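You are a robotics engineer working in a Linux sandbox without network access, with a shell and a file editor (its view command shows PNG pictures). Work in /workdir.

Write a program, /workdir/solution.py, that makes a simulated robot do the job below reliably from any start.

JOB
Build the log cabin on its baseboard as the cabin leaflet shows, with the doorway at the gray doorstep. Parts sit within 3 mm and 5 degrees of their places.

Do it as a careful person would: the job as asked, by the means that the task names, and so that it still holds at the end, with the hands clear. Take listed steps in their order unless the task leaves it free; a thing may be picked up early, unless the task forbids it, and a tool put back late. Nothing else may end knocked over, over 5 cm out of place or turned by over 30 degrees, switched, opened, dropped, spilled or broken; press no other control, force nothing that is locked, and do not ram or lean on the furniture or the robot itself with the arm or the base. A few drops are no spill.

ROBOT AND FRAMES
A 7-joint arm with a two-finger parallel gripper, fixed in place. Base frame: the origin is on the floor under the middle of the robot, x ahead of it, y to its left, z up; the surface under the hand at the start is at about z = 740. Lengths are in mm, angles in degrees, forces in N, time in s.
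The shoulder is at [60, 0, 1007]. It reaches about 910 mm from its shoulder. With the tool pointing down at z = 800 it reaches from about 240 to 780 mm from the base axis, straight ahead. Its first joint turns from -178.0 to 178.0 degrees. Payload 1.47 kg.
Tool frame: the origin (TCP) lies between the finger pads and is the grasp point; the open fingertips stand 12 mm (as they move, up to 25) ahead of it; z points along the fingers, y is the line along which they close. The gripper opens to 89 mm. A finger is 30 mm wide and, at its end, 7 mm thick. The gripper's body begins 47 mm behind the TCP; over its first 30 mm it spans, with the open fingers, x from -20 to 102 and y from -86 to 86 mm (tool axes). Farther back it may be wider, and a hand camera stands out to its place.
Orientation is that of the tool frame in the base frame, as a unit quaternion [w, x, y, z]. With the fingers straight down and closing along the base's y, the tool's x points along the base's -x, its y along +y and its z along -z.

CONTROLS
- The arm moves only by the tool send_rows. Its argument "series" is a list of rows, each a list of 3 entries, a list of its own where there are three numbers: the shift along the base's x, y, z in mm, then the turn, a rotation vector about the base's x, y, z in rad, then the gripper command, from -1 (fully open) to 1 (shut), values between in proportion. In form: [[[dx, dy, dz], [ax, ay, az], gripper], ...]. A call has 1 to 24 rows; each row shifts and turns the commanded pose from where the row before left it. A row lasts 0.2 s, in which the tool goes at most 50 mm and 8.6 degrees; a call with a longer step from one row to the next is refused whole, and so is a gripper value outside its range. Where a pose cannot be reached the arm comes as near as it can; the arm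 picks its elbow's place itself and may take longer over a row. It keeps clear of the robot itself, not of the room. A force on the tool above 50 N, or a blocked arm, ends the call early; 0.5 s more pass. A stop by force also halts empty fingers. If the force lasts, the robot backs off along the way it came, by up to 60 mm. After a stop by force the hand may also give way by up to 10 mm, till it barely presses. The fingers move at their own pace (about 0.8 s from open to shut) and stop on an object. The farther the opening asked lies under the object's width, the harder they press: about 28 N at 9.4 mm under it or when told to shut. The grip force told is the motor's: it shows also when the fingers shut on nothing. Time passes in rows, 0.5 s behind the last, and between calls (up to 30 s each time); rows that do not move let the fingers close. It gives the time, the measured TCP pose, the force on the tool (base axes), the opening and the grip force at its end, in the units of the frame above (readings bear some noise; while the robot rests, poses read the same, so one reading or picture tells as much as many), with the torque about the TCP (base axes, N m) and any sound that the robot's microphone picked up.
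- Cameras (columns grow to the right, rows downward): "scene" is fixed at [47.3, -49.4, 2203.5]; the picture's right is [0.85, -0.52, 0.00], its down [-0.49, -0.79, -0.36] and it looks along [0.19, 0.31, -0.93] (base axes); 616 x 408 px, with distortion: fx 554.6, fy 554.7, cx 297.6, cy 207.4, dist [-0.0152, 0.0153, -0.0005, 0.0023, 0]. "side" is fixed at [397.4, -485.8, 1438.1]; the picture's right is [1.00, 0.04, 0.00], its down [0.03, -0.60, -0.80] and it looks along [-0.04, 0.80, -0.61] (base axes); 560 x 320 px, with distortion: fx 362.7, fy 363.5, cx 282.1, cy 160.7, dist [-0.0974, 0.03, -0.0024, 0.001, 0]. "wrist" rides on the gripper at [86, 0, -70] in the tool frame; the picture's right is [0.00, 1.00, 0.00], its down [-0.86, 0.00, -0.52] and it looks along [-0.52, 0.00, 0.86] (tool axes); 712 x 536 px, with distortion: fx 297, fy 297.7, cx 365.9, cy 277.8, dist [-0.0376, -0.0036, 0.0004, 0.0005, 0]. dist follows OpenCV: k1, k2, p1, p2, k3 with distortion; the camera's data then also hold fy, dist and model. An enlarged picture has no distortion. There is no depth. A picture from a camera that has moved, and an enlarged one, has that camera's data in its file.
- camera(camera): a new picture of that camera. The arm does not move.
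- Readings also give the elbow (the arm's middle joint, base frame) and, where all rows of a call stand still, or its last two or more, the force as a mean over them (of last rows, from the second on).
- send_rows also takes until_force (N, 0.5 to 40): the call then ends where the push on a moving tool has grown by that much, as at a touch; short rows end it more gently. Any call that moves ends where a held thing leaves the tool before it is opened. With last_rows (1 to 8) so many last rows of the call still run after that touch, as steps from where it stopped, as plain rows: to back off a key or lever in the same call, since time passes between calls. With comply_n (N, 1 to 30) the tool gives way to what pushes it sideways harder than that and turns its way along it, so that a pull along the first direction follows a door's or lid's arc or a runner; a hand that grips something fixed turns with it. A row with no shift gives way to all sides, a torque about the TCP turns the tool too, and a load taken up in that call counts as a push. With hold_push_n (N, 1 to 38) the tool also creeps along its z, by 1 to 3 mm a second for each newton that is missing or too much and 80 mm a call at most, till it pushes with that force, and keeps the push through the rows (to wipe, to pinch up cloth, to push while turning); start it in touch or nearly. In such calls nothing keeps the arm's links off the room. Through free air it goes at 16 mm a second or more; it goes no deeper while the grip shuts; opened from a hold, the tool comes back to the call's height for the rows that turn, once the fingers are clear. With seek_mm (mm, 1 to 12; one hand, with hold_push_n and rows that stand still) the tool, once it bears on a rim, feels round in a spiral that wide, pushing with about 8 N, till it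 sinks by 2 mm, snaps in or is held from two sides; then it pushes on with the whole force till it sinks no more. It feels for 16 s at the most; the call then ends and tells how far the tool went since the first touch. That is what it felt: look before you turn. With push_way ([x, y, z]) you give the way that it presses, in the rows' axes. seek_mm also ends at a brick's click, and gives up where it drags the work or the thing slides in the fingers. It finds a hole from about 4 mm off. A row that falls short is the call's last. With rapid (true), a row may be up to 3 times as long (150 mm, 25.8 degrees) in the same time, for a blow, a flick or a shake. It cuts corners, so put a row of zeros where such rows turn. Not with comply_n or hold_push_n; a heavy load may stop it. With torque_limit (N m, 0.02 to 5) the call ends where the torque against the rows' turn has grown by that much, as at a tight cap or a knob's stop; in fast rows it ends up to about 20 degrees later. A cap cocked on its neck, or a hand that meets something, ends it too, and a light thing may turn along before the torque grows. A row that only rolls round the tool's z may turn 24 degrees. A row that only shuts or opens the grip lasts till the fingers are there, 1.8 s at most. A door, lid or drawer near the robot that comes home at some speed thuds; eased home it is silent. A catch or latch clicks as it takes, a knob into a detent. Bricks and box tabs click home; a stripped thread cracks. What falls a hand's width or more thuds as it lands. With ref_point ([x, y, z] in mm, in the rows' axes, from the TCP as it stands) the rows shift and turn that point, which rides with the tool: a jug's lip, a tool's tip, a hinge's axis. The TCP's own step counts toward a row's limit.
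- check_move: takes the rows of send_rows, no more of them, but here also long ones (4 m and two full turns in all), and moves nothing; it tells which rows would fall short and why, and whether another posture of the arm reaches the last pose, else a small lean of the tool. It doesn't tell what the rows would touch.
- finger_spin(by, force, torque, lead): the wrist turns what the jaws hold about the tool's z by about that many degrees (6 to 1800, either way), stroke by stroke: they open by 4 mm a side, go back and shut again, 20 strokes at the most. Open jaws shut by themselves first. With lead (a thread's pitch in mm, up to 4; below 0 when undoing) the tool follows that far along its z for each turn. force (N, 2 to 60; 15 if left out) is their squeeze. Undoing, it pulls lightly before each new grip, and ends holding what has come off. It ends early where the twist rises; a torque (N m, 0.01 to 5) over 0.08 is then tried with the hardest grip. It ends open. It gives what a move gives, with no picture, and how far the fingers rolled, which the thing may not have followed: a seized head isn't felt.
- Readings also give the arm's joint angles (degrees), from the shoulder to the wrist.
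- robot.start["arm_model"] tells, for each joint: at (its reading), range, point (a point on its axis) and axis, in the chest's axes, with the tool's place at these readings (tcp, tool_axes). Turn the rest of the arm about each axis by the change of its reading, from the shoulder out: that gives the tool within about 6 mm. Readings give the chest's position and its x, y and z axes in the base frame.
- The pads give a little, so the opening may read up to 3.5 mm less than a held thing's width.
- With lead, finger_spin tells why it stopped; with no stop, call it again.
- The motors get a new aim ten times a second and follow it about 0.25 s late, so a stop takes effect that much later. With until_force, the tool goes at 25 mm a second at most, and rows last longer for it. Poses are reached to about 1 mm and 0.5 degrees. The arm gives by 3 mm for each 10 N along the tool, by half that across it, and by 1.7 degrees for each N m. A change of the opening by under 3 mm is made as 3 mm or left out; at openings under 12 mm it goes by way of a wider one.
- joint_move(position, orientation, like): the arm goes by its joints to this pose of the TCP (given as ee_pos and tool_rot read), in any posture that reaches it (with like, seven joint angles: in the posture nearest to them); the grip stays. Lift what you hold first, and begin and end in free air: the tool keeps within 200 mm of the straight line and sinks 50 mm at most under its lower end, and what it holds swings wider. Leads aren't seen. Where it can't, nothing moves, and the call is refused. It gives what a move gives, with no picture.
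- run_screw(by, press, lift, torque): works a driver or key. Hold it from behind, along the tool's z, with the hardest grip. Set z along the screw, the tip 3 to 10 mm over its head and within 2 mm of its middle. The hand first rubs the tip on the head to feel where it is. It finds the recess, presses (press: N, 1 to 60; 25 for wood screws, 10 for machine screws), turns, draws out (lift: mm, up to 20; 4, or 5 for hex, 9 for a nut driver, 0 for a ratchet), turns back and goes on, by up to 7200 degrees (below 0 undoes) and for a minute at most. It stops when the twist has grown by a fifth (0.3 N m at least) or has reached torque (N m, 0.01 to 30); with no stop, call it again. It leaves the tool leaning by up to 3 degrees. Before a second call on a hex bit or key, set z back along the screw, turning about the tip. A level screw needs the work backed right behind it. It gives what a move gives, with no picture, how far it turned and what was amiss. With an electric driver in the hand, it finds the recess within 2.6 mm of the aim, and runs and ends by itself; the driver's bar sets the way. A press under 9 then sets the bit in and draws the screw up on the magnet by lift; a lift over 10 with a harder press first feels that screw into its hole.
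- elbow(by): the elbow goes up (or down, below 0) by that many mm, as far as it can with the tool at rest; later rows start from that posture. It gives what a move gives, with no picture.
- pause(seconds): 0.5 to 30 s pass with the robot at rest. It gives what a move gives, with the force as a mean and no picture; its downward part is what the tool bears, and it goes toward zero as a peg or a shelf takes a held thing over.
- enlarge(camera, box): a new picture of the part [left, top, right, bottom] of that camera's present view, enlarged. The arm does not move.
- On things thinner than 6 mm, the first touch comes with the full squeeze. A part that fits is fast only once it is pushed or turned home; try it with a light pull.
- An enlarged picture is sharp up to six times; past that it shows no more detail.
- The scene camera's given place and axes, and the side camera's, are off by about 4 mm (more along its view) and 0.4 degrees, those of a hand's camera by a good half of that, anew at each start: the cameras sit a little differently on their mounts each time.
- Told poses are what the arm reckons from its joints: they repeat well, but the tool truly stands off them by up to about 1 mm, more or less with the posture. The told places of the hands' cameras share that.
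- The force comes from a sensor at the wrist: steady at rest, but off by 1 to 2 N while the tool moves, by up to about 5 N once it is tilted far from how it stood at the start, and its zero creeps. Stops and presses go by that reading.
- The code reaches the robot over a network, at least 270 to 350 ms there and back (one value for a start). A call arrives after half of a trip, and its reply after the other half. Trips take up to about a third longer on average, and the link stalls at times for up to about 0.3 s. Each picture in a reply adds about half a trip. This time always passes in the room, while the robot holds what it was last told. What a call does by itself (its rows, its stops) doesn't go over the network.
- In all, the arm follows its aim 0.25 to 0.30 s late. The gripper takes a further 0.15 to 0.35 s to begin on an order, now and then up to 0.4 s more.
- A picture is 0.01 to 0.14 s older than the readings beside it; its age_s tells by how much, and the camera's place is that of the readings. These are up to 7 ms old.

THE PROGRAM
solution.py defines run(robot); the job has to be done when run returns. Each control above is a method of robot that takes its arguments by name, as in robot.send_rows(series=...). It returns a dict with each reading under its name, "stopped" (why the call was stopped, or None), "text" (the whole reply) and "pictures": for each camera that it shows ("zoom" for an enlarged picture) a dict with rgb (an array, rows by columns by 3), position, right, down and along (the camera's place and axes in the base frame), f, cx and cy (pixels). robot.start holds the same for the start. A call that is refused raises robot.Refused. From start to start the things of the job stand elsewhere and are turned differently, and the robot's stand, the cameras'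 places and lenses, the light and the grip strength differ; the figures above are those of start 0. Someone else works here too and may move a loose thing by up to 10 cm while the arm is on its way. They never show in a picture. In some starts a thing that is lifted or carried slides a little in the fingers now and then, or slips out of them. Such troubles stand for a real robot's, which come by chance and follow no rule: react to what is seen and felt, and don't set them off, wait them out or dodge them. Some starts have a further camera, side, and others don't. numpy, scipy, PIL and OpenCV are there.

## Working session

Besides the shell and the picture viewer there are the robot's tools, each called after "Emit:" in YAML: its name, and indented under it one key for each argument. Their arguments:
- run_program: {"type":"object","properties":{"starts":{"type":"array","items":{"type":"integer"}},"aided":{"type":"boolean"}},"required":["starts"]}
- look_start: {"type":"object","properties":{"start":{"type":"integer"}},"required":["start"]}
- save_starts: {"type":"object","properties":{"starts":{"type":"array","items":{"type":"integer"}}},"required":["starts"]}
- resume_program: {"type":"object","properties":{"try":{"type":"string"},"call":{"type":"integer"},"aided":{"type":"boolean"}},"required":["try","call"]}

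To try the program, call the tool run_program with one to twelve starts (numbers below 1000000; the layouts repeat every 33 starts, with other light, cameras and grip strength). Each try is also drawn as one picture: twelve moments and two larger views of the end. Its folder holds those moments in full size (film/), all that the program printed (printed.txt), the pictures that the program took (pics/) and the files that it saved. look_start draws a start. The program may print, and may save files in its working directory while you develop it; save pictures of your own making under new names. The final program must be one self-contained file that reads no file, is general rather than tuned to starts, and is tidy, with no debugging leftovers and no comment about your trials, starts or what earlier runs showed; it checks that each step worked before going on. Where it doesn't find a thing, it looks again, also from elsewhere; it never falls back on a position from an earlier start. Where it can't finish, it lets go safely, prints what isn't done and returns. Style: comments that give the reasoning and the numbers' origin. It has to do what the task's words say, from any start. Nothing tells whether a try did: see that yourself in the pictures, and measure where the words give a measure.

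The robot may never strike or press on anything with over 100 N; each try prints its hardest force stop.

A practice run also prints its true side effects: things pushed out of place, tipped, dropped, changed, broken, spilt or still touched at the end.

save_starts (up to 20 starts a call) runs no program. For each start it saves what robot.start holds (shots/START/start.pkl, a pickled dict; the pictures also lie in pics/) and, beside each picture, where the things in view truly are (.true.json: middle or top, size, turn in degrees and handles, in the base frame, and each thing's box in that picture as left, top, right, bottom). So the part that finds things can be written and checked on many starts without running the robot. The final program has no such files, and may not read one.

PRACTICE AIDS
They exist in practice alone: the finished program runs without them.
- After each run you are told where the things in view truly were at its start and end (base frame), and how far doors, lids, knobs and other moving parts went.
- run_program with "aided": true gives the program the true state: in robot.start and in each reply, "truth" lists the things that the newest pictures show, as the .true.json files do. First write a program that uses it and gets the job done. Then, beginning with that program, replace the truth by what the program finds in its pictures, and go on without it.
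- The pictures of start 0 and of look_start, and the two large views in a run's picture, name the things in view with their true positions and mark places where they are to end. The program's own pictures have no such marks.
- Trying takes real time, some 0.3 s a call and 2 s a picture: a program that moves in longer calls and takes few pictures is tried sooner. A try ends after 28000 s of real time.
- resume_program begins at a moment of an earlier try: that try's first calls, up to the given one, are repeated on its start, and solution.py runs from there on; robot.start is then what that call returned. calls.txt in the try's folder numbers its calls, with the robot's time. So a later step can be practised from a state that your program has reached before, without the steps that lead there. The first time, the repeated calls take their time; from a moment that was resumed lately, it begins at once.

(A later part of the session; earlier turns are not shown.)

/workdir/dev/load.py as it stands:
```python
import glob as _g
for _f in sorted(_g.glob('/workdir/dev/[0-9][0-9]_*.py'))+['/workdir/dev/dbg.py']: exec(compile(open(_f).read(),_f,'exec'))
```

```bash
cd /workdir; cat dev/00*.py dev/10_base.py dev/20_shapes.py 2>/dev/null
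```

```text
"""Builds the log cabin of the leaflet on its baseboard.

The hand's camera maps the table, and each part's pose is found by fitting a
model of its edges to pictures. A part that lies on its side is first turned
upright. Just above its seat the held part and the cabin are measured in one
picture, so that the errors of the camera's mount and of the arm cancel. Each
part is looked at again once it is let go. Lengths are in mm, angles in degrees.
"""
import functools
import itertools
import math

import cv2
import numpy as np
from scipy.spatial import ConvexHull
from scipy.spatial.transform import Rotation


# ---------------------------------------------------------------- geometry

UP = np.array([0.0, 0.0, 1.0])


def unit(v):
    v = np.asarray(v, float)
    return v / np.linalg.norm(v, axis=-1, keepdims=True).clip(1e-12)


def wrap(angle):
    return (angle + 180.0) % 360.0 - 180.0


def heading(v):
    return math.degrees(math.atan2(v[1], v[0]))


def level(angle):
    """The level unit vector with that heading."""
    return np.array([math.cos(math.radians(angle)), math.sin(math.radians(angle)), 0.0])


def shift(x=0.0, y=0.0, z=0.0):
    T = np.eye(4)
    T[:3, 3] = x, y, z
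    return T


def turn(x=0.0, y=0.0, z=0.0):
    """The pose for a rotation vector in degrees."""
    T = np.eye(4)
    T[:3, :3] = cv2.Rodrigues(np.radians([x, y, z], dtype=float))[0]
    return T


def frame(axes, origin):
    T = shift(*origin)
    T[:3, :3] = axes
    return T


def inv(T):
    return frame(T[:3, :3].T, -T[:3, :3].T @ T[:3, 3])


def carry(T, points):
    return np.asarray(points, float) @ T[:3, :3].T + T[:3, 3]


def twist(T):
    """Shift and rotation vector (degrees) of a pose, as six numbers."""
    return np.r_[T[:3, 3], Rotation.from_matrix(T[:3, :3]).as_rotvec(degrees=True)]


def untwist(v):
    return shift(*v[:3]) @ turn(*v[3:])


def blend(a, b, share):
    """The pose that lies that share of the way from a to b."""
    return a @ untwist(share * twist(inv(a) @ b))


def angle_between(a, b):
    return math.degrees(math.acos(float(np.clip(unit(a) @ unit(b), -1, 1))))


# ---------------------------------------------------------------- the parts
# All sizes were measured in enlarged pictures of the parts. A part's x runs
# along it and its z points up when it stands as in the cabin.

LOG_W, LOG_H = 14.2, 19.5          # section of a log
LOG_ROUND = 3.4                    # radius of the section's corners
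NOTCH_W, NOTCH_D = 16.2, LOG_H / 4
BAY_X, BAY_Y = 76.0, 38.0          # the walls' middles on the baseboard
BASE_H = 21.2                      # the baseboard's thickness
GABLE_L, GABLE_W, GABLE_H = 134.0, 14.4, 51.2
EAVE_X, EAVE_Z = 58.3, 17.3        # the corner where a gable's slope meets its lip
SLOPE = 30.0
BOARD_H = 9.0                      # the two boards on which the parts are laid out
SLAT_L, SLAT_W, SLAT_H = 200.0, 32.6, 4.8


class Shape:
    """A rigid thing made of convex pieces, each given as (paint, corners)."""

    def __init__(self, pieces):
        self.paints = [paint for paint, _ in pieces]
        self.corners = [np.array(c, float) for _, c in pieces]
        self.points = np.vstack(self.corners)
        self.low, self.high = self.points.min(0), self.points.max(0)
        hulls = [ConvexHull(c) for c in self.corners]
        self.planes = [np.unique(h.equations.round(5), axis=0) for h in hulls]
        # For keeping clear of it, pieces that lie in one row count as one solid.
        lanes = {}
        for paint, corners in zip(self.paints, self.corners):
            lanes.setdefault((paint, round(corners[:, 1].mean())), []).extend(corners)
        self.solids = [np.unique(ConvexHull(c).equations.round(5), axis=0) for c in lanes.values()]
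        rows = [row for k, hull in enumerate(hulls) for row in self._edge_samples(k, hull)]
        self.at, self.tangent, self.side_a, self.side_b, self.span, self.piece = (
            np.array(column) for column in zip(*rows))

    def _edge_samples(self, k, hull, step=2.5):
        for face, (corners, neighbours) in enumerate(zip(hull.simplices, hull.neighbors)):
            for opposite, other in enumerate(neighbours):
                a, b = hull.equations[face, :3], hull.equations[other, :3]
                if other < face or a @ b > 0.9999:
                    continue
                p, q = hull.points[np.delete(corners, opposite)]
                length = np.linalg.norm(q - p)
                count = max(1, round(length / step))
                for point in p + np.outer((np.arange(count) + 0.5) / count, q - p):
                    # Where two pieces of one paint join, the picture shows no edge.
                    if not any((planes[:, :3] @ point + planes[:, 3]).max() < 0.02
                               for j, planes in enumerate(self.planes)
                               if j != k and self.paints[j] == self.paints[k]):
                        yield point, (q - p) / length, a, b, length / count, k


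def box(x0, x1, y0, y1, z0, z1):
    return list(itertools.product((x0, x1), (y0, y1), (z0, z1)))


def log_pieces(length, notches, y=0.0, sill=False):
    """A log; a sill is a log's upper half."""
    arc = np.radians([0, 30, 60, 90])
    section = [(y + sy * (LOG_W / 2 - LOG_ROUND * (1 - math.cos(a))),
                sz * (LOG_H / 2 - LOG_ROUND * (1 - math.sin(a))))
               for sy in (-1, 1) for sz in (-1, 1) for a in arc]
    if sill:
        section = [(sy, max(sz, 0.0)) for sy, sz in section]
    cuts = [-length / 2] + [n + s * NOTCH_W / 2 for n in notches for s in (-1, 1)] + [length / 2]
    pieces = [("log", [(x, sy, sz) for x in ends for sy, sz in section])
              for ends in zip(cuts[::2], cuts[1::2])]
    return pieces + [("log", box(n - NOTCH_W / 2, n + NOTCH_W / 2, y - LOG_W / 2, y + LOG_W / 2,
                                 0.0 if sill else -NOTCH_D, NOTCH_D)) for n in notches]


def gable_pieces():
    """The origin lies half a log's height over the foot, as for the logs."""
    inner, outer, end = BAY_Y - NOTCH_W / 2, BAY_Y + NOTCH_W / 2, GABLE_L / 2
    outlines = [[(-EAVE_X, NOTCH_D), (EAVE_X, NOTCH_D), (EAVE_X, EAVE_Z), (0, GABLE_H),
                 (-EAVE_X, EAVE_Z)], [(-inner, 0), (inner, 0), (inner, NOTCH_D), (-inner, NOTCH_D)]]
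    for s in (-1, 1):
        lip = [(EAVE_X, 0), (end, 0), (end, 19.4), (61.3, 22.0), (EAVE_X, EAVE_Z)]
        foot = [(outer, 0), (EAVE_X, 0), (EAVE_X, NOTCH_D), (outer, NOTCH_D)]
        outlines += [[(s * x, z) for x, z in outline] for outline in (lip, foot)]
    return [("gable", [(x, s * GABLE_W / 2, z - LOG_H / 2) for x, z in outline for s in (-1, 1)])
            for outline in outlines]


SHAPES = {
    "long": Shape(log_pieces(190.0, (-BAY_X, BAY_X))),
    "end": Shape(log_pieces(114.0, (-BAY_Y, BAY_Y))),
    "door": Shape(log_pieces(75.0, (18.5,))),        # its notch is at the +x end
    "gable": Shape(gable_pieces()),
    "slat": Shape([("slat", box(-SLAT_L / 2, SLAT_L / 2, -SLAT_W / 2, SLAT_W / 2,
                                -SLAT_H / 2, SLAT_H / 2))]),
    "board": Shape([("board", box(-145, 145, -159.5, 159.5, 0, BOARD_H))]),
    # The baseboard's origin lies between its two sills; the doorstep is toward -y.
    "base": Shape([("base", box(-121.8, 121.8, -91.8, 75.6, -BASE_H, -1.5)
                    + box(-118.8, 118.8, -88.8, 72.6, -BASE_H, 0)),
                   ("step", box(-21.2, 21.2, -71.2, -48.8, 0, 5.7))]
                  + log_pieces(190.0, (-BAY_X, BAY_X), -BAY_Y, sill=True)
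                  + log_pieces(190.0, (-BAY_X, BAY_X), BAY_Y, sill=True)),
}


class Body:
    """A thing of some kind and its pose in the base frame."""

    def __init__(self, kind, T, shape=None):
        self.kind, self.shape, self.T = kind, shape or SHAPES[kind], T
        self.match = 0.0           # share of its outline that the last fit found in the pictures

    @property
    def middle(self):
        return carry(self.T, (self.shape.low + self.shape.high) / 2)

    @property
    def points(self):
        return carry(self.T, self.shape.points)

    @property
    def size(self):
        return self.shape.high - self.shape.low

    def near(self, other, gap):
        """A rough test: may the two be within that gap?"""
        spans = np.linalg.norm(self.size) + np.linalg.norm(other.size)
        return np.linalg.norm(self.middle - other.middle) < spans / 2 + gap

    def distance(self, points):
        """How far each point lies outside the body, at the least; below 0 inside."""
        local = carry(inv(self.T), points)
        found = np.maximum(local - self.shape.high, self.shape.low - local).max(-1)
        close = found < 25
        found[close] = np.min([(local[close] @ planes[:, :3].T + planes[:, 3]).max(-1, initial=-99)
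                               for planes in self.shape.solids], axis=0)
        return found

    def hits(self, eye, targets, short=0.3):
        """For each target, the piece (or -1) that the sight line meets `short` mm before it."""
        back = inv(self.T)
        eye, targets = carry(back, eye), carry(back, targets)
        rays = targets - eye
        ends = 1 - short / np.linalg.norm(rays, axis=1)
        first, found = ends.copy(), np.full(len(targets), -1)
        with np.errstate(divide="ignore", invalid="ignore"):
            cuts = (np.array([self.shape.low, self.shape.high])[:, None] - eye) / rays
            near = np.flatnonzero(cuts.min(0).max(1) < np.minimum(cuts.max(0).min(1), ends))
            for k, planes in enumerate(self.shape.planes if len(near) else ()):
                # The pieces are shrunk a little, or an edge would hide itself.
                gap = planes[:, :3] @ eye + planes[:, 3] + 0.08
                rate = rays[near] @ planes[:, :3].T
                cut = -gap / rate
                enter = np.where(rate < 0, cut, 0).max(1)
                leave = np.where(rate >= 0, cut, np.inf).min(1)
                met = (enter < leave) & (enter < first[near])
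                first[near[met]], found[near[met]] = enter[met], k
        return found
```

```bash
cd /workdir; cat dev/30_vision.py
```

```text
# ---------------------------------------------------------------- pictures

# The hand's camera in the tool frame, as the robot's data give it.
EYE = frame(np.c_[[0, 1, 0], unit([-0.856, 0, -0.517]), unit([-0.517, 0, 0.856])],
            [85.8, 0.0, -70.7])
# Paints as ranges of (ln R/G, ln B/G), which shading hardly changes: from the
# lit to the shaded look, read off pictures that were balanced on the baseboard.
PAINTS = {
    "log": ((0.40, -0.45), (0.70, -0.65)),
    "gable": ((0.26, -0.72), (0.56, -0.88)),
    "slat": ((-0.30, -0.18), (-0.90, -0.62)),
    "base": ((-0.26, -0.57), (-0.36, -0.85)),
    "step": ((-0.03, -0.03), (0.0, 0.0)),
    "board": ((0.06, -0.20), (0.13, -0.36)),
    "table": ((-0.20, 0.14), (-0.45, 0.32)),
}
TABLE_TINT = np.array([-0.25, 0.18])


def tint(rgb):
    """The 4 grey levels that are added keep the grain of dark pixels small."""
    logs = np.log(np.maximum(rgb, 0) + 4.0)
    return logs[..., [0, 2]] - logs[..., 1:2]


def likeness(paint, tints, spread=0.2):
    a, b = np.array(PAINTS[paint], np.float32)
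    along = np.clip((tints - a) @ (b - a) / ((b - a) @ (b - a)), 0, 1)
    return np.exp(-((tints - a - along[..., None] * (b - a)) ** 2).sum(-1) / spread ** 2)


def colour_cast(views):
    """The table is the bluest thing in the room, which tells how a camera shifts all tints."""
    rgb = np.vstack([view.rgb[::3, ::3].reshape(-1, 3) for view in views])
    tints = tint(rgb[(rgb.max(1) > 60) & (rgb.max(1) < 250)])
    blue = tints[:, 1] - tints[:, 0]
    return np.median(tints[blue > np.percentile(blue, 99) - 0.15], axis=0) - TABLE_TINT


def tip_ahead(opening):
    """The fingertips' lead over the TCP: on 55 mm links they swing from 12 (open) to 25 mm."""
    return math.sqrt(55.0 ** 2 - (opening / 2 - 9.0) ** 2) - 30.0


class View:
    """A picture without distortion, and the camera that took it."""

    def __init__(self, picture, opening=None, mount=np.eye(4), cast=np.zeros(2)):
        self.f, self.centre = picture["f"], np.array([picture["cx"], picture["cy"]])
        rgb = np.asarray(picture["rgb"], np.float32)
        self.known = np.ones(rgb.shape[:2], np.float32)
        if picture.get("dist") is not None:
            told = np.array([[self.f, 0, self.centre[0]], [0, picture["fy"], self.centre[1]],
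                             [0, 0, 1]])
            ideal = told.copy()
            ideal[1, 1] = self.f
            rgb, self.known = (cv2.undistort(image, told, np.array(picture["dist"], float),
                                             None, ideal) for image in (rgb, self.known))
        self.rgb = cv2.GaussianBlur(rgb, (0, 0), 0.7)
        axes = Rotation.from_matrix(np.c_[picture["right"], picture["down"], picture["along"]])
        self.told = frame(axes.as_matrix(), picture["position"])
        self.T = self.told @ mount
        self.cast = cast
        self.opening = opening     # None for a fixed camera

    @property
    def eye(self):
        return self.T[:3, 3]

    @property
    def tool(self):
        return self.told @ inv(EYE)

    def project(self, points):
        local = carry(inv(self.T), points)
        depth = local[..., 2].clip(1.0)
        return self.centre + self.f * local[..., :2] / depth[..., None], depth

    def sees(self, points, margin=4):
        """Which points lie in the picture and aren't behind the fingers."""
        pixels, depth = self.project(points)
        size = np.array(self.rgb.shape[1::-1])
        seen = (depth > 20) & ((pixels > margin) & (pixels < size - 1 - margin)).all(-1)
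        if self.opening is not None:
            eye, local = carry(inv(self.tool), self.eye), carry(inv(self.tool), points)
            reach = np.minimum(1, (tip_ahead(self.opening) + 3 - eye[2])
                               / (local[..., 2] - eye[2]).clip(1e-3))
            seen &= eye[0] + reach * (local[..., 0] - eye[0]) > 20
        return seen

    def covered(self, bodies, spare=1.5):
        """A mask of the pixels that the bodies take up, with some mm to spare."""
        mask = np.zeros(self.known.shape, np.uint8)
        for body in bodies:
            for corners in body.shape.corners:
                pixels, depth = self.project(carry(body.T, corners))
                if depth.min() > 20:
                    outline = cv2.convexHull(pixels.round().astype(np.int32))
                    cv2.fillConvexPoly(mask, outline, 1)
                    cv2.polylines(mask, [outline], True, 1, 1 + int(2 * spare * self.f / depth.min()))
        return mask

    def sample(self, pixels, image=None):
        return cv2.remap(self.rgb if image is None else image, pixels.astype(np.float32), None,
                         cv2.INTER_LINEAR, borderMode=cv2.BORDER_REPLICATE)


class Edges:
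    """A body's visible edge points in a view, each with the picture's edges across it."""

    def __init__(self, body, view, others, reach):
        shape, R = body.shape, body.T[:3, :3]
        at, a, b = carry(body.T, shape.at), shape.side_a @ R.T, shape.side_b @ R.T
        sight = unit(at - view.eye)
        swap = ((a - b) * sight).sum(1) > 0
        a, b = np.where(swap[:, None], b, a), np.where(swap[:, None], a, b)
        face_a, face_b = -(a * sight).sum(1), -(b * sight).sum(1)
        outline = (face_a > 0) & (face_b <= 0)
        # The light comes from above: a crease shows where its faces rise differently.
        crease = (face_b > 0.15) & ((a * b).sum(1) < 0.7) & (abs(a[:, 2] - b[:, 2]) > 0.4)
        keep = np.flatnonzero((outline | crease) & view.sees(at))
        for other in others:
            keep = keep[other.hits(view.eye, at[keep]) < 0]
        self.view, self.at, self.span = view, at[keep], shape.span[keep]
        self.count = len(keep)
        if not self.count:
            return
        a, b, sight, outline, face_a = a[keep], b[keep], sight[keep], outline[keep], face_a[keep]
        tangent = shape.tangent[keep] @ R.T
        self.span = self.span * np.linalg.norm(np.cross(tangent, sight), axis=1)
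        # `across` is square to the edge and to the sight line, and leads away from face a.
        self.across = unit(np.cross(tangent, sight))
        over_a = np.cross(tangent, a)
        over_a *= -np.sign((over_a * b).sum(1, keepdims=True))
        self.across *= -np.sign((self.across * over_a).sum(1, keepdims=True) + 1e-9)
        paints = np.array(shape.paints)[shape.piece[keep]]
        alike = ~outline
        for other in others:
            behind = other.hits(view.eye, self.at + self.across + 300 * sight)
            alike |= (behind >= 0) & (np.array(other.shape.paints)[behind] == paints)
        brighter = np.where(outline, 0, np.sign(a[:, 2] - b[:, 2]))
        shaded = outline & (a[:, 2] < 0.1) & (face_a > 0.12)
        self._search(reach, paints, alike, brighter, shaded)
        self.sure = ~alike
        # The foot of a steep face runs into its own shadow, so it is a poor measure.
        self.worth = self.span * np.where(shaded, 0.15, 1.0)

    def _search(self, reach, paints, alike, brighter, shaded):
        view = self.view
        pixels, depth = view.project(self.at)
        self.grain = depth / view.f                              # mm for a pixel
        pitch = max(np.median(self.grain), 0.2)
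        way = view.project(self.at + pitch * self.across)[0] - pixels
        n = int(reach / pitch) + 6
        steps = np.arange(-n, n + 1)
        line = pixels[:, None] + steps[None, :, None] * way[:, None]
        aside = way[:, None, ::-1] * [1.5, -1.5]
        rgb = sum(view.sample(line + k * aside) for k in (-1, 0, 1)) / 3
        rise = np.linalg.norm(rgb[:, 2:] - rgb[:, :-2], axis=2)
        before, peak, after = rise[:, 2:-4], rise[:, 3:-3], rise[:, 4:-2]
        self.offsets = pitch * (steps[4:-4] + np.clip(
            0.5 * (after - before) / np.maximum(2 * peak - before - after, 1e-3), -0.5, 0.5))
        inner = (rgb[:, 1:-7] + rgb[:, 2:-6]) / 2
        outer = (rgb[:, 6:-2] + rgb[:, 7:-1]) / 2
        contrast = np.linalg.norm(np.log((inner + 15) / (outer + 15)), axis=2)
        step_down = (inner - outer).sum(2) > 0
        dark = np.clip((48 - inner.max(2)) / 22, 0, 1)
        like_in, like_out = np.zeros((2,) + peak.shape)
        for paint in set(paints):
            rows = paints == paint
            like_in[rows] = likeness(paint, tint(inner[rows]) - view.cast)
            like_out[rows] = likeness(paint, tint(outer[rows]) - view.cast)
        # An outline has the part's paint inside and another outside. A steep
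        # face may be nearly black, and is darker than the ground behind it.
        trust = np.where(shaded[:, None], np.maximum(like_in, dark) * np.where(step_down, 0.2, 1),
                         np.maximum(like_in, 0.25 * dark)) * (1 - 0.9 * like_out)
        order = np.where(brighter[:, None] == 0, 0.3, 0.6 * (step_down == (brighter[:, None] > 0)))
        trust = np.where(alike[:, None], order * np.maximum(like_in, like_out), trust)
        self.weights = (trust * contrast ** 2 / (contrast ** 2 + 0.25 ** 2)
                        * ((peak > before) & (peak >= after) & (peak > 3)))

    def pull(self, moved, width):
        """Mean offset and weight of the picture's edges near points that have `moved` across."""
        width = np.maximum(width, 0.7 * self.grain)[:, None]
        gaps = self.offsets - moved[:, None]
        near = self.weights * np.exp(-0.5 * (gaps / width) ** 2)
        total = near.sum(1)
        return (near * gaps).sum(1) / (total + 1e-9), total / (total + 0.15)


def fit(bodies, views, slack, others=(), reach=(6, 3, 1.5), about=None, mount_slack=None):
    """Moves the bodies as one until their edges lie on the pictures' edges.

    slack: how far (mm and degrees, in the frame `about`) they are expected to be off.
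    With mount_slack the camera's seat on the hand is fitted too, and returned.
    Sets each body's match.
    """
    about = bodies[0].T.copy() if about is None else about
    starts, seats = [b.T for b in bodies], [v.T for v in views]
    everything = list(bodies) + [b for b in others if b not in bodies
                                 and any(b.near(own, 40) for own in bodies)]
    stiffness = np.r_[slack, np.full(6, 1e-6) if mount_slack is None else mount_slack] ** -2.0
    change = np.zeros(12)
    for limit in reach:
        seen = [(b, Edges(b, v, everything, limit)) for b in bodies for v in views]
        seen = [(b, e) for b, e in seen if e.count]
        here = about @ untwist(change[:6])
        slopes = [np.c_[_slopes(e, here), -_slopes(e, e.view.T)] for _, e in seen]
        step = np.zeros(12)
        for width in limit * np.array([0.6, 0.45, 0.35, 0.25, 0.18, 0.18]):
            normal, side = np.diag(stiffness), -stiffness * (change + step)
            for (_, e), slope in zip(seen, slopes):
                gap, weight = e.pull(slope @ step, width)
                # Neighbouring points err alike: 8 mm of edge count as one measurement.
                weight = weight * e.worth / 8 / (0.15 ** 2 + (0.4 * e.grain) ** 2)
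                normal, side = normal + (slope.T * weight) @ slope, side + slope.T @ (weight * gap)
            step += np.linalg.solve(normal, side)
        change += step
        for body, start in zip(bodies, starts):
            body.T = about @ untwist(change[:6]) @ inv(about) @ start
        for view, seat in zip(views, seats):
            view.T = seat @ untwist(change[6:])
    for body in bodies:
        found, total = 0.0, 15.0   # a scrap of outline proves little
        for (owner, e), slope in zip(seen, slopes):
            if owner is body:
                found += (e.pull(slope @ step, 0.4)[1] * e.span)[e.sure].sum()
                total += e.span[e.sure].sum()
        body.match = found / total
    return untwist(change[6:])


def _slopes(edges, T):
    """How far each point moves across its edge for 1 mm or 1 degree of a twist in frame T."""
    moment = np.radians(np.cross(edges.at - T[:3, 3], edges.across))
    return np.c_[edges.across @ T[:3, :3], moment @ T[:3, :3]]
```

```bash
cd /workdir; cat dev/35_world.py
```

```text
# ---------------------------------------------------------------- the table and what lies on it

TABLE_Z = 740.0                    # as the task tells it; a touch makes it exact later
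LEAFLET_LEAN = 30.0                # the leaflets lean back by 33 degrees or more
WOOD = ("log", "gable")


def disc(cells):
    return cv2.getStructuringElement(cv2.MORPH_ELLIPSE, (int(cells) | 1,) * 2)


def blobs(mask, least):
    """The connected parts of a mask that have at least so many cells, largest first."""
    count, labels, stats, _ = cv2.connectedComponentsWithStats(mask.astype(np.uint8))
    order = sorted(range(1, count), key=lambda k: -stats[k, cv2.CC_STAT_AREA])
    return [labels == k for k in order if stats[k, cv2.CC_STAT_AREA] >= least]


class Grid:
    """A level raster of points around the origin of T, on which pictures are laid flat."""

    def __init__(self, T, half_x, half_y, cell):
        x, y = np.meshgrid(np.arange(-half_x, half_x, cell), np.arange(-half_y, half_y, cell))
        self.T, self.cell = T, cell
        self.points = carry(T, np.stack([x, y, 0 * x], -1))

    def share(self, views, paints, hiding=(), spread=0.2):
        """How much each cell looks like one of the paints: a mean of the views, NaN if unseen."""
        total, count = np.zeros((2,) + self.points.shape[:2])
        for view in views:
            pixels = view.project(self.points)[0]
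            seen = view.sees(self.points) & (view.sample(pixels, view.covered(hiding)) == 0)
            rgb = view.sample(pixels)[seen]
            tints = tint(rgb) - view.cast
            total[seen] += np.max([likeness(paint, tints, spread) for paint in paints], axis=0)
            count[seen] += 1
        return total / np.where(count > 0, count, np.nan)

    def footprint(self, bodies, spare=0.0):
        mask = np.zeros(self.points.shape[:2], np.uint8)
        back = inv(self.T)
        for body in bodies:
            cells = (carry(back, body.points) - carry(back, self.points[0, 0]))[:, :2] / self.cell
            cv2.fillConvexPoly(mask, cv2.convexHull(cells.round().astype(np.int32)), 1)
        return cv2.dilate(mask, disc(2 * spare / self.cell)) > 0

    def rectangle(self, mask):
        """The frame (x along the longer side) and the sides of the least rectangle round a mask."""
        middle, sides, yaw = cv2.minAreaRect(self.points[mask][:, :2].astype(np.float32))
        if sides[0] < sides[1]:
            sides, yaw = sides[::-1], yaw + 90
        return shift(*middle, self.T[2, 3]) @ turn(z=yaw), np.array(sides)


def find_table(views):
    """The table's frame (x to the right, y away from the robot) and its sides, or None."""
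    grid = Grid(shift(z=TABLE_Z), 1300, 1300, 6.0)
    blue = (grid.share(views, ["table"], spread=0.14) > 0.55).astype(np.uint8)
    patches = blobs(cv2.morphologyEx(blue, cv2.MORPH_OPEN, disc(5)), 250)
    if not patches:
        return None
    T, sides = grid.rectangle(np.any(patches, axis=0))
    return (T if T[:3, 1] @ T[:3, 3] > 0 else T @ turn(z=180)), sides


def find_base(views, table, sides):
    grid = Grid(table @ shift(z=BASE_H), *sides / 2, 3.0)
    green = (grid.share(views, ["base"]) > 0.5).astype(np.uint8)
    tries = []
    # The sills cut the green apart; the board has 244 x 168 mm.
    for patch in blobs(cv2.morphologyEx(green, cv2.MORPH_CLOSE, disc(7)), 20000 / 9)[:1]:
        T = grid.rectangle(patch)[0]
        middle = (SHAPES["base"].low + SHAPES["base"].high) / 2
        for yaw in (0, 180):
            tries.append(Body("base", T @ turn(z=yaw) @ shift(y=-middle[1])))
            fit(tries[-1:], views, [6, 6, 4, 0.5, 0.5, 3], reach=(8, 4, 2))
    best = max(tries, key=lambda body: body.match, default=None)
    return best if best and best.match > 0.4 else None


def lying_poses(kind):
    """The ways in which a part can rest, with x along it, on ground at z = 0."""
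    if kind == "slat":
        return [shift(z=SLAT_H / 2), shift(z=SLAT_H / 2 + 9.5)]        # the second: on the rails
    if kind == "gable":
        # It stands, lies flat, or leans on something.
        return [shift(z=LOG_H / 2)] + [shift(y=-side * 4, z=z) @ turn(x=-side * tilt) for side in
                                       (-1, 1) for z, tilt in ((GABLE_W / 2, 90), (18, 60))]
    poses = [shift(z=LOG_H / 2), shift(z=LOG_W / 2) @ turn(x=90)]
    return poses + [turn(z=180) @ T for T in poses] if kind == "door" else poses


def best_bars(share, cell, kinds):
    """For each kind, the score, cell and angle of the bar that fits best into a map."""
    size = int(np.hypot(*share.shape)) + 2
    found = {kind: (-1.0,) for kind in kinds}
    for angle in np.arange(0.0, 180.0, 3.0):
        M = cv2.getRotationMatrix2D((share.shape[1] / 2, share.shape[0] / 2), angle, 1)
        M[:, 2] += (size - np.array(share.shape[::-1])) / 2
        turned = cv2.warpAffine(share.astype(np.float32), M, (size, size))

        def mean(length, width, along=0.0, across=0.0):
            window = int(length / cell) | 1, int(width / cell) | 1
            blurred = cv2.blur(turned, window, borderType=cv2.BORDER_CONSTANT)
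            return np.roll(blurred, (round(across / cell), round(along / cell)), (0, 1))

        for kind in kinds:
            length, width = (SHAPES[kind].high - SHAPES[kind].low)[:2]
            # The bar is full, also near both its ends, and the paint stops at its ends and sides.
            inside = np.minimum(*(mean(14, width - 4, s * (length / 2 - 9)) for s in (-1, 1)))
            beyond = np.maximum(*(mean(6, width - 4, s * (length / 2 + 8)) for s in (-1, 1)))
            beside = sum(mean(length, 4, 0, s * (width / 2 + 7)) for s in (-1, 1))
            score = 0.6 * mean(length - 4, width - 2) + 0.4 * inside - 0.35 * beyond - 0.15 * beside
            spot = np.unravel_index(score.argmax(), score.shape)
            if score[spot] > found[kind][0]:
                found[kind] = score[spot], cv2.invertAffineTransform(M) @ [*spot[::-1], 1], angle
    return found


class World:
    """What is known of the things on the table."""

    def __init__(self, views, table, sides, base):
        self.table, self.sides, self.base = table.copy(), sides, base
        self.table[2, 3] = base.T[2, 3] - BASE_H
        self.placed, self.loose = [], []
        grid = Grid(self.table @ shift(z=4), *sides / 2, 3.0)
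        self.boards = self._find_boards(views, grid)
        self.lumps = self._find_lumps(views, grid)

    def _find_boards(self, views, grid):
        """A board is a pale rectangle of known size with the table's blue round it."""
        pale = np.nan_to_num(grid.share(views, ("board", "slat") + WOOD, spread=0.15))
        blue = np.nan_to_num(grid.share(views, ["table"]))
        inner = ((SHAPES["board"].high - SHAPES["board"].low)[:2] / grid.cell).round().astype(int)
        outer = inner + 8
        middle, best, yaws = np.array(pale.shape[::-1]) / 2, np.zeros(pale.shape), 0.0
        for yaw in np.arange(-20.0, 20.1, 2.0):
            M = cv2.getRotationMatrix2D(middle, yaw, 1)
            sums = [cv2.boxFilter(cv2.warpAffine(image, M, pale.shape[::-1]), -1, tuple(window),
                                  normalize=False, borderType=cv2.BORDER_CONSTANT)
                    for image, window in ((pale - blue, inner), (blue, outer), (blue, inner))]
            score = sums[0] / inner.prod() + (sums[1] - sums[2]) / (outer.prod() - inner.prod())
            score = cv2.warpAffine(score, M, pale.shape[::-1], flags=cv2.WARP_INVERSE_MAP)
            best, yaws = np.maximum(best, score), np.where(score > best, yaw, yaws)
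        boards = []
        while best.max() > 0.8:
            cell = np.unravel_index(best.argmax(), best.shape)
            middle = grid.points[cell]
            board = Body("board", shift(*middle[:2], self.table[2, 3])
                         @ turn(z=heading(self.table[:3, 0]) + yaws[cell]))
            fit([board], views, [5, 5, 0.3, 0.05, 0.05, 2], [self.base], reach=(8, 4, 2))
            boards.append(board)
            best[np.linalg.norm(grid.points - middle, axis=2) < 280] = 0
        return boards

    def _find_lumps(self, views, grid):
        """Whatever else hides the table: the leaflets and the cloth. They get a leaflet's slope."""
        other = (grid.share(views, ["table"]) < 0.2) & (grid.share(views, WOOD) < 0.4)
        other = (other & ~grid.footprint(self.boards + [self.base], 12)).astype(np.uint8)
        other = cv2.morphologyEx(other, cv2.MORPH_OPEN, disc(3))
        other = cv2.morphologyEx(other, cv2.MORPH_CLOSE, disc(5))
        lumps = []
        for patch in blobs(cv2.morphologyEx(other, cv2.MORPH_OPEN, disc(7)), 3000 / grid.cell ** 2):
            cells = carry(inv(self.table), grid.points[patch])[:, :2].astype(np.float32)
            rim = cv2.approxPolyDP(cv2.convexHull(cells), 4.0, True)[:, 0]
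            if len(rim) > 2:
                corners = [(x, y + z * math.tan(math.radians(LEAFLET_LEAN)), z)
                           for x, y in rim for z in (0, 300)]
                lumps.append(Body("lump", self.table, Shape([("table", corners)])))
        return lumps

    @property
    def cabin(self):
        return [self.base] + self.placed

    @property
    def things(self):
        return self.boards + self.cabin + self.loose

    def ground(self, points):
        """The height of the table, a board or the baseboard under each point."""
        heights = np.full(len(points), self.table[2, 3])
        for body in self.boards + [self.base]:
            slab = body.shape.corners[0]
            local = carry(inv(body.T), points)[:, :2]
            over = ((local > slab.min(0)[:2]) & (local < slab.max(0)[:2])).all(1)
            heights[over] = body.T[2, 3] + slab[:, 2].max()
        return heights

    def clearance(self, points, skip=(), enough=15.0):
        """The least distance of the points from the table and all that is on it, up to `enough`."""
        low, high = points.min(0), points.max(0)
        least = min(enough, low[2] - self.table[2, 3])
        for body in self.things + self.lumps:
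            corners = body.points
            near = ((points > corners.min(0) - least) & (points < corners.max(0) + least)).all(1) \
                if (low < corners.max(0) + least).all() and (high > corners.min(0) - least).all() else []
            if body not in skip and np.any(near):
                least = min(least, body.distance(points[near]).min())
            if least < 0:
                break
        return least

    def discover(self, views, grid):
        """Adds the parts that the views show on the grid and that aren't known yet."""
        new = []
        for kinds, paints in ((("slat",), ("slat",)), (("long", "end", "door", "gable"), WOOD)):
            share = np.nan_to_num(grid.share(views, paints, self.placed + self.loose))
            share[grid.footprint(self.loose + self.placed, 3) | self._off_limits(grid)] = 0
            done = np.zeros(share.shape, bool)
            while True:
                patches = blobs((share > 0.45) & ~done, 450 / grid.cell ** 2)
                if not patches:
                    break
                body = self._explain(views, grid, share, patches[0], kinds)
                if body:
                    new.append(body)
                    self.loose.append(body)
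                    share[grid.footprint([body], 4)] = 0
                else:
                    done |= patches[0]
        return new

    def _off_limits(self, grid):
        """Cells with prints or sills, which have the parts' colours."""
        flat = grid.points.copy()
        flat[..., 2] = self.table[2, 3] + 20
        local = carry(inv(self.base.T), flat)
        sills = (abs(local[..., 0]) < 100) & (abs(abs(local[..., 1]) - BAY_Y) < 12)
        away = (abs(carry(inv(self.table), flat)[..., :2]) > self.sides / 2 + 60).any(-1)
        return np.any([sills, away] + [lump.distance(flat) < 0 for lump in self.lumps], axis=0)

    def _explain(self, views, grid, share, patch, kinds):
        """The part that best explains a patch of paint, or None."""
        rows, columns = np.nonzero(patch)
        top, left = max(rows.min() - 10, 0), max(columns.min() - 10, 0)
        near = share * (cv2.dilate(patch.astype(np.uint8), disc(12 / grid.cell)) > 0)
        bars = best_bars(near[top:rows.max() + 10, left:columns.max() + 10], grid.cell, kinds)
        good = max(0.25, max(bar[0] for bar in bars.values()) - 0.15)
        tries = []
        for kind, (score, cell, angle) in bars.items():
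            if score < good:
                continue
            middle = grid.points[0, 0] + grid.T[:3, :2] @ (grid.cell * (cell + [left, top]))
            bar = shift(*middle[:2]) @ turn(z=heading(grid.T[:3, 0]) + angle)
            half = SHAPES[kind].high[0] - 5
            ends = self.ground(carry(bar, [[-half, 0, 0], [0, 0, 0], [half, 0, 0]]))
            if ends[1] < ends.max():                           # it leans over a board's edge
                bar = bar @ shift(z=ends[::2].mean()) @ turn(
                    y=math.degrees((ends[0] - ends[2]) / (2 * half)))
            else:
                bar = bar @ shift(z=ends[1])
            close = [view for view in views if view.sees(bar[:3, 3], 20)]
            for pose in lying_poses(kind):
                body = Body(kind, bar @ pose)
                self.refit(body, close, reach=(8, 4, 2))
                tries.append((body.match + 0.3 * score, body))
        best = max(tries, key=lambda item: item[0], default=(0, None))[1]
        self.tries = tries
        return best if best and best.match > 0.3 else None

    def refit(self, body, views, reach=(4, 2, 1.5)):
        roll = {"gable": 15, "slat": 3}.get(body.kind, 1)     # a log's roll hardly shows
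        fit([body], views, [5, 5, 5, roll, 6, 6], self.cabin + self.loose, reach)
```

```bash
cd /workdir; cat dev/40_arm.py dev/e7.py tmp/t10.py
```

```text
# ---------------------------------------------------------------- the arm

SHOULDER = np.array([60.0, 0.0, 1007.0])
FULL_OPEN = 89.0


def upright_hand(yaw):
    """The tool's axes with the fingers straight down and the camera toward `yaw`."""
    return turn(z=yaw) @ turn(x=180)


def bearing(point):
    return heading(point - SHOULDER)


def radius(point):
    return float(np.hypot(*(point - SHOULDER)[:2]))


def stance(T, wrist=None):
    """A tool pose as x, y, z, yaw and lean (a level rotation vector), to be blended linearly.

    The yaw is unwrapped as the last joint needs it, whose zero has the camera
    pointing away from the robot. That joint's reading settles the doubtful half turn.
    """
    axis = np.cross(-UP, T[:3, 2])
    lean = unit(axis) * angle_between(-UP, T[:3, 2])
    ahead = bearing(T[:3, 3]) - (0.0 if wrist is None else wrist)
    yaw = ahead + wrap(heading((turn(*-lean) @ T)[:3, 0]) - ahead)
    return np.r_[T[:3, 3], yaw, lean[:2]]


def posed(s):
    return shift(*s[:3]) @ turn(s[4], s[5]) @ upright_hand(s[3])


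def strain(T):
    """How awkward a tool pose is: 0 when easy, 1 at the arm's limits."""
    # The link lengths are those of the arm's model: the wrist lies 247 mm behind the TCP and
    # 76 mm to the robot's side, and the stretched arm takes it 649 mm from the shoulder.
    way = T[:3, 2]
    out = T[:3, 3] - 247.0 * way - SHOULDER
    span = np.linalg.norm(out - 76.0 * unit(out - way * (out @ way)))
    wrist = abs(stance(T)[3] - bearing(T[:3, 3]))
    return max(0.0, (span - 590.0) / 52.0, (250.0 - span) / 110.0,
               (250.0 - radius(T[:3, 3])) / 100.0, (wrist - 110.0) / 55.0)


def shell(x0, x1, y0, y1, z0, z1, step):
    """Points on the faces of a box."""
    lines = [np.linspace(a, b, math.ceil(abs(b - a) / step) + 1)
             for a, b in ((x0, x1), (y0, y1), (z0, z1))]
    points = np.stack(np.meshgrid(*lines), -1).reshape(-1, 3)
    return points[((points == [x0, y0, z0]) | (points == [x1, y1, z1])).any(1)]


@functools.lru_cache(None)
def hand_points(opening):
    """Points on the hand in the tool frame. All but the fingers have 5 mm to spare."""
    tip, half = tip_ahead(opening), opening / 2
    # A finger is 7 mm thick at its end and 32 mm at its joint, 60 mm farther back.
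    fingers = [(x, side * (half + share * (7 + 0.42 * back)), tip - back)
               for x in (-15, -7.5, 0, 7.5, 15) for side in (-1, 1) for share in (0, 0.5, 1)
               for back in (0, 2.5, 5, 8, 12, 16, 21, 28, 36, 44)]
    return np.vstack([fingers,
                      shell(-25, 25, -half - 46, half + 46, -90, tip - 50, 12),     # linkage
                      shell(-43, 43, -62, 62, -150, -77, 16),                       # housing
                      shell(60, 107, -28, 28, -150, -50, 14),                       # camera
                      shell(-67, 55, -55, 55, -310, -95, 28)])                      # wrist


class Arm:
    """Moves the tool along straight, eased legs and keeps the newest readings."""

    def __init__(self, robot):
        self.robot, self.readings = robot, robot.start
        self.asked = FULL_OPEN
        # The pose readings are biased against the told place of the hand's camera.
        # Everything is measured by that camera, so its pictures set the bias.
        self.bias = np.zeros(6)
        # Rows add up on the commanded pose, which the tool misses by some 0.3 mm at random.
        self.aim = self.pose
        self.agree_with(View(robot.start["pictures"]["wrist"]), 1.0)

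    @property
    def pose(self):
        w, x, y, z = self.readings["tool_rot"]
        axes = turn(*self.bias[3:])[:3, :3] @ Rotation.from_quat([x, y, z, w]).as_matrix()
        return frame(axes, self.readings["ee_pos"] + self.bias[:3])

    @property
    def opening(self):
        return self.readings["opening"]

    @property
    def stance(self):
        return stance(self.aim, self.readings["joint angles"][6])

    def agree_with(self, view, share=0.15):
        before = self.pose
        self.bias += share * np.r_[(view.tool - before)[:3, 3], twist(view.tool @ inv(before))[3:]]
        self.aim = self.pose @ inv(before) @ self.aim

    def _rows(self, poses):
        grip = float(np.clip(1 - 2 * self.asked / FULL_OPEN, -1, 1))
        return [[(b[:3, 3] - a[:3, 3]).tolist(),
                 Rotation.from_matrix(b[:3, :3] @ a[:3, :3].T).as_rotvec().tolist(), grip]
                for a, b in zip([self.aim] + poses, poses)]

    def send(self, poses, **options):
        """Goes through the poses, one for each row. Returns why it was stopped, or None."""
        for first in range(0, len(poses), 24):
            batch = poses[first:first + 24]
            self.readings = self.robot.send_rows(series=self._rows(batch), **options)
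            self.aim = batch[-1]
            if self.readings["stopped"]:
                self.aim = self.pose
                return self.readings["stopped"]
        for _ in range(4):
            if np.linalg.norm((self.pose - self.aim)[:3, 3]) < 4:
                return None
            self.readings = self.robot.pause(seconds=0.5)      # the arm lags on fast swings
        self.aim = self.pose
        return "the arm fell short"

    def path(self, goals, step=48.0, swing=8.0):
        """Poses for rows of at most `step` mm and `swing` degrees, slower near each goal."""
        poses, a = [], self.stance
        for goal in goals:
            b = stance(goal)
            rows = max(np.linalg.norm((b - a)[:3]) / step,
                       np.linalg.norm((b - a)[3:]) * 1.05 / swing)
            count = math.ceil(rows + 1.2) if rows > 0.3 else 1
            pace = np.minimum(1.0, np.minimum(np.arange(count), np.arange(count)[::-1]) * 0.6 + 0.4)
            poses += [posed(a + (b - a) * share) for share in pace.cumsum() / pace.sum()]
            a = b
        return poses

    def move(self, *goals, step=48.0, swing=8.0, **options):
        return self.send(self.path(goals, step, swing), **options)

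    def settle(self):
        """Waits in free air till the tool is at rest, and learns where rows really lead."""
        self.readings = self.robot.pause(seconds=0.5)
        self.aim = blend(self.aim, self.pose, 0.2)

    def can_reach(self, *goals):
        poses = self.path(goals)
        rows = self._rows(poses[::-math.ceil(len(poses) / 24)][::-1])
        return "would fall short" not in self.robot.check_move(series=rows)

    def grip(self, opening):
        self.asked = opening
        self.send([self.aim])


import pickle
SIGHT = unit([-math.sin(math.radians(11)), 0, math.cos(math.radians(11))])
def aimed(target,dist,yaw,sight):
    T=upright_hand(yaw); s0=T[:3,:3]@SIGHT
    T=turn(*unit(np.cross(s0,sight))*angle_between(s0,sight))@T
    return shift(*(target-dist*sight-carry(T,EYE[:3,3])))@T
def vantage(target,dist,yaw,sight,floor):
    best=None
    for dy in (0,-30,30,-60,60):
        for tilt,az in [(0,0)]+[(t,a) for t in (10,20,30,40,50) for a in range(0,360,30)]:
            s=turn(*level(az)*tilt)[:3,:3]@sight
            if s[2]>-.5: continue
            d=max(dist,(floor-target[2])/-s[2])
            T=aimed(target,d,yaw+dy,s)
            c=tilt/20+abs(dy)/60+3*strain(T)**2
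            if strain(T)<.9 and (best is None or c<best[0]): best=c,T
def run(robot):
    arm=Arm(robot)
    v=View(robot.start['pictures']['scene']); cast=colour_cast([v])
    xs=np.arange(-600,1200,6.);ys=np.arange(-900,1300,6.)
    P=np.stack(np.broadcast_arrays(xs[None],ys[:,None],740.),-1)
    rgb=v.sample(v.project(P)[0])
    m=((likeness('table',tint(rgb)-cast,0.14)>.5)&v.sees(P)&(rgb.max(2)>30)).astype('u1')
    m=cv2.morphologyEx(m,cv2.MORPH_OPEN,np.ones((4,4)))
    c,(w,h),a=cv2.minAreaRect(P[m>0][:,:2].astype('f4'))
    if w<h: w,h,a=h,w,a+90
    n=level(a+90); n*=np.sign(n[:2]@c); yaw=heading(n)
    F=shift(*c,740)@turn(z=yaw-90)@shift(y=-h/2)
    log=dict(F=F,views=[])
    spots=[(u,110) for u in (440,220,0,-220,-440)]+[(u,300) for u in (-440,-220,0,220,440)]
    if carry(inv(F),arm.pose[:3,3])[0]<0: spots=[(-u,v) for u,v in spots]
    arm.move(shift(z=max(0,1080-arm.pose[2,3]))@arm.pose)
    def shot(tag,box):
        arm.settle(); p=robot.enlarge(camera='wrist',box=box)['pictures']['zoom']; arm.agree_with(View(p)); log['views'].append((tag,p))
    for u,w in spots:
        T=vantage(carry(F,[u,w,10]),400,yaw,-UP,1140)
        if T is None: print('no vantage',u,w); continue
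        r=arm.move(T)
        if r: print(u,w,r)
        shot('s',[141,0,591,316])
    bb=[t for t in robot.start['truth'] if 'baseb' in t['name']][0]
    c=np.array([*bb['centre'][:2],762.])
    for dy,tilt,az in ((0,25,180),(0,20,0),(75,22,150),(75,12,-90),(-75,12,90),(-75,22,210)):
        s=-unit(UP+math.tan(math.radians(tilt))*level(yaw+az))
        T=vantage(c,270,bb['yaw']+90+dy,s,0)
        r=arm.move(T)
        if r: print(dy,r)
        shot('c',[161,0,571,316])
    arm.grip(0)
    p=carry(shift(*c)@turn(z=bb['yaw']),[0,8,0])
    T=shift(p[0],p[1],800)@upright_hand(bb['yaw']); arm.move(shift(z=60)@T,T); arm.settle()
    r=arm.move(shift(z=-22)@T,step=2.5,until_force=3); log['touch']=(r,arm.pose,arm.readings['contact_force'])
    arm.move(shift(z=150)@T)
    pickle.dump(log,open('log.pkl','wb'))
exec(open('/workdir/dev/load.py').read())
import sys
def truth(s): return json.load(open(f'shots/{s%33}/pics/000_scene.true.json'))['things']
ims=[]
for s in map(int,sys.argv[1:]):
    t0=time.time()
    log=pickle.load(open(glob.glob(f'runs/01[1-9]_start{s}/log.pkl')[-1],'rb'))
    V=[View(p,89) for t,p in log['views']]; cast=colour_cast(V)
    for v in V: v.cast=cast
    table,sides=find_table(V); sides[1]=max(sides[1],595)
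    table=table@shift(y=(595-find_table(V)[1][1])/2)
    base=find_base(V,table,sides)
    z=log['touch'][1][2,3]-tip_ahead(0); base.T[2,3]=z
    mount=fit([base],V,[4,4,.2,.2,.2,1],reach=(4,2,1.5),mount_slack=[3,3,3,.4,.4,.4])
    print(s,sides.round(),desc(base),'mount',twist(mount),'table z',round(z-BASE_H,1))
    w=World(V,table,sides,base); t1=time.time()
    g=Grid(w.table@shift(z=16),*sides/2+30,2.)
    w.discover(V,g); print(' boards',[(b.match.round(2)) for b in w.boards],'lumps',len(w.lumps),'parts',{k:sum(b.kind==k for b in w.loose) for k in ('long','end','door','gable','slat')},'t %.0f %.0f'%(t1-t0,time.time()-t1))
    for b in w.loose:
        tr=min(truth(s),key=lambda t:np.linalg.norm(b.middle-t['centre'])); e=b.middle-tr['centre']
        tilt=math.degrees(math.acos(abs(b.T[2,2])))
        if np.linalg.norm(e)>3 and b.kind not in('slat','gable') or b.match<.5 or (abs(tilt-min(tr['tilt'],180-tr['tilt']))>3 and b.kind!='slat'): print('   ',desc(b),'|',tr['name'],e.round(1),tr['tilt'])
    P=g.points[::-1]; acc=0;n=0
    for v in V[:10]:
        ok=v.sees(P); ww=ok*unit(v.eye-P)[...,2]**12
        acc=acc+v.sample(v.project(P)[0])*ww[...,None]; n=n+ww
    im=cv2.resize((acc/(n[...,None]+1e-9)).astype('u1'),None,fx=1.4,fy=1.4)
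    f=lambda Q:np.int32(np.c_[(carry(inv(g.T),Q)-carry(inv(g.T),P[0,0]))[:,:2]*[1,-1]/2*1.4])
    for b in w.things+w.lumps:
        Q=b.points if b.kind!='lump' else b.points[::2]
        cv2.polylines(im,[cv2.convexHull(f(Q))],True,(255,255,0) if abs(b.T[2,2])>.7 else (255,0,255))
        if b.kind=='door': cv2.circle(im,tuple(f(carry(b.T,[[18.5,0,0]]))[0]),2,(0,255,255),-1)
    ims.append(im)
sheet(ims,'tmp/a.png',2,sys.argv[1:])
```

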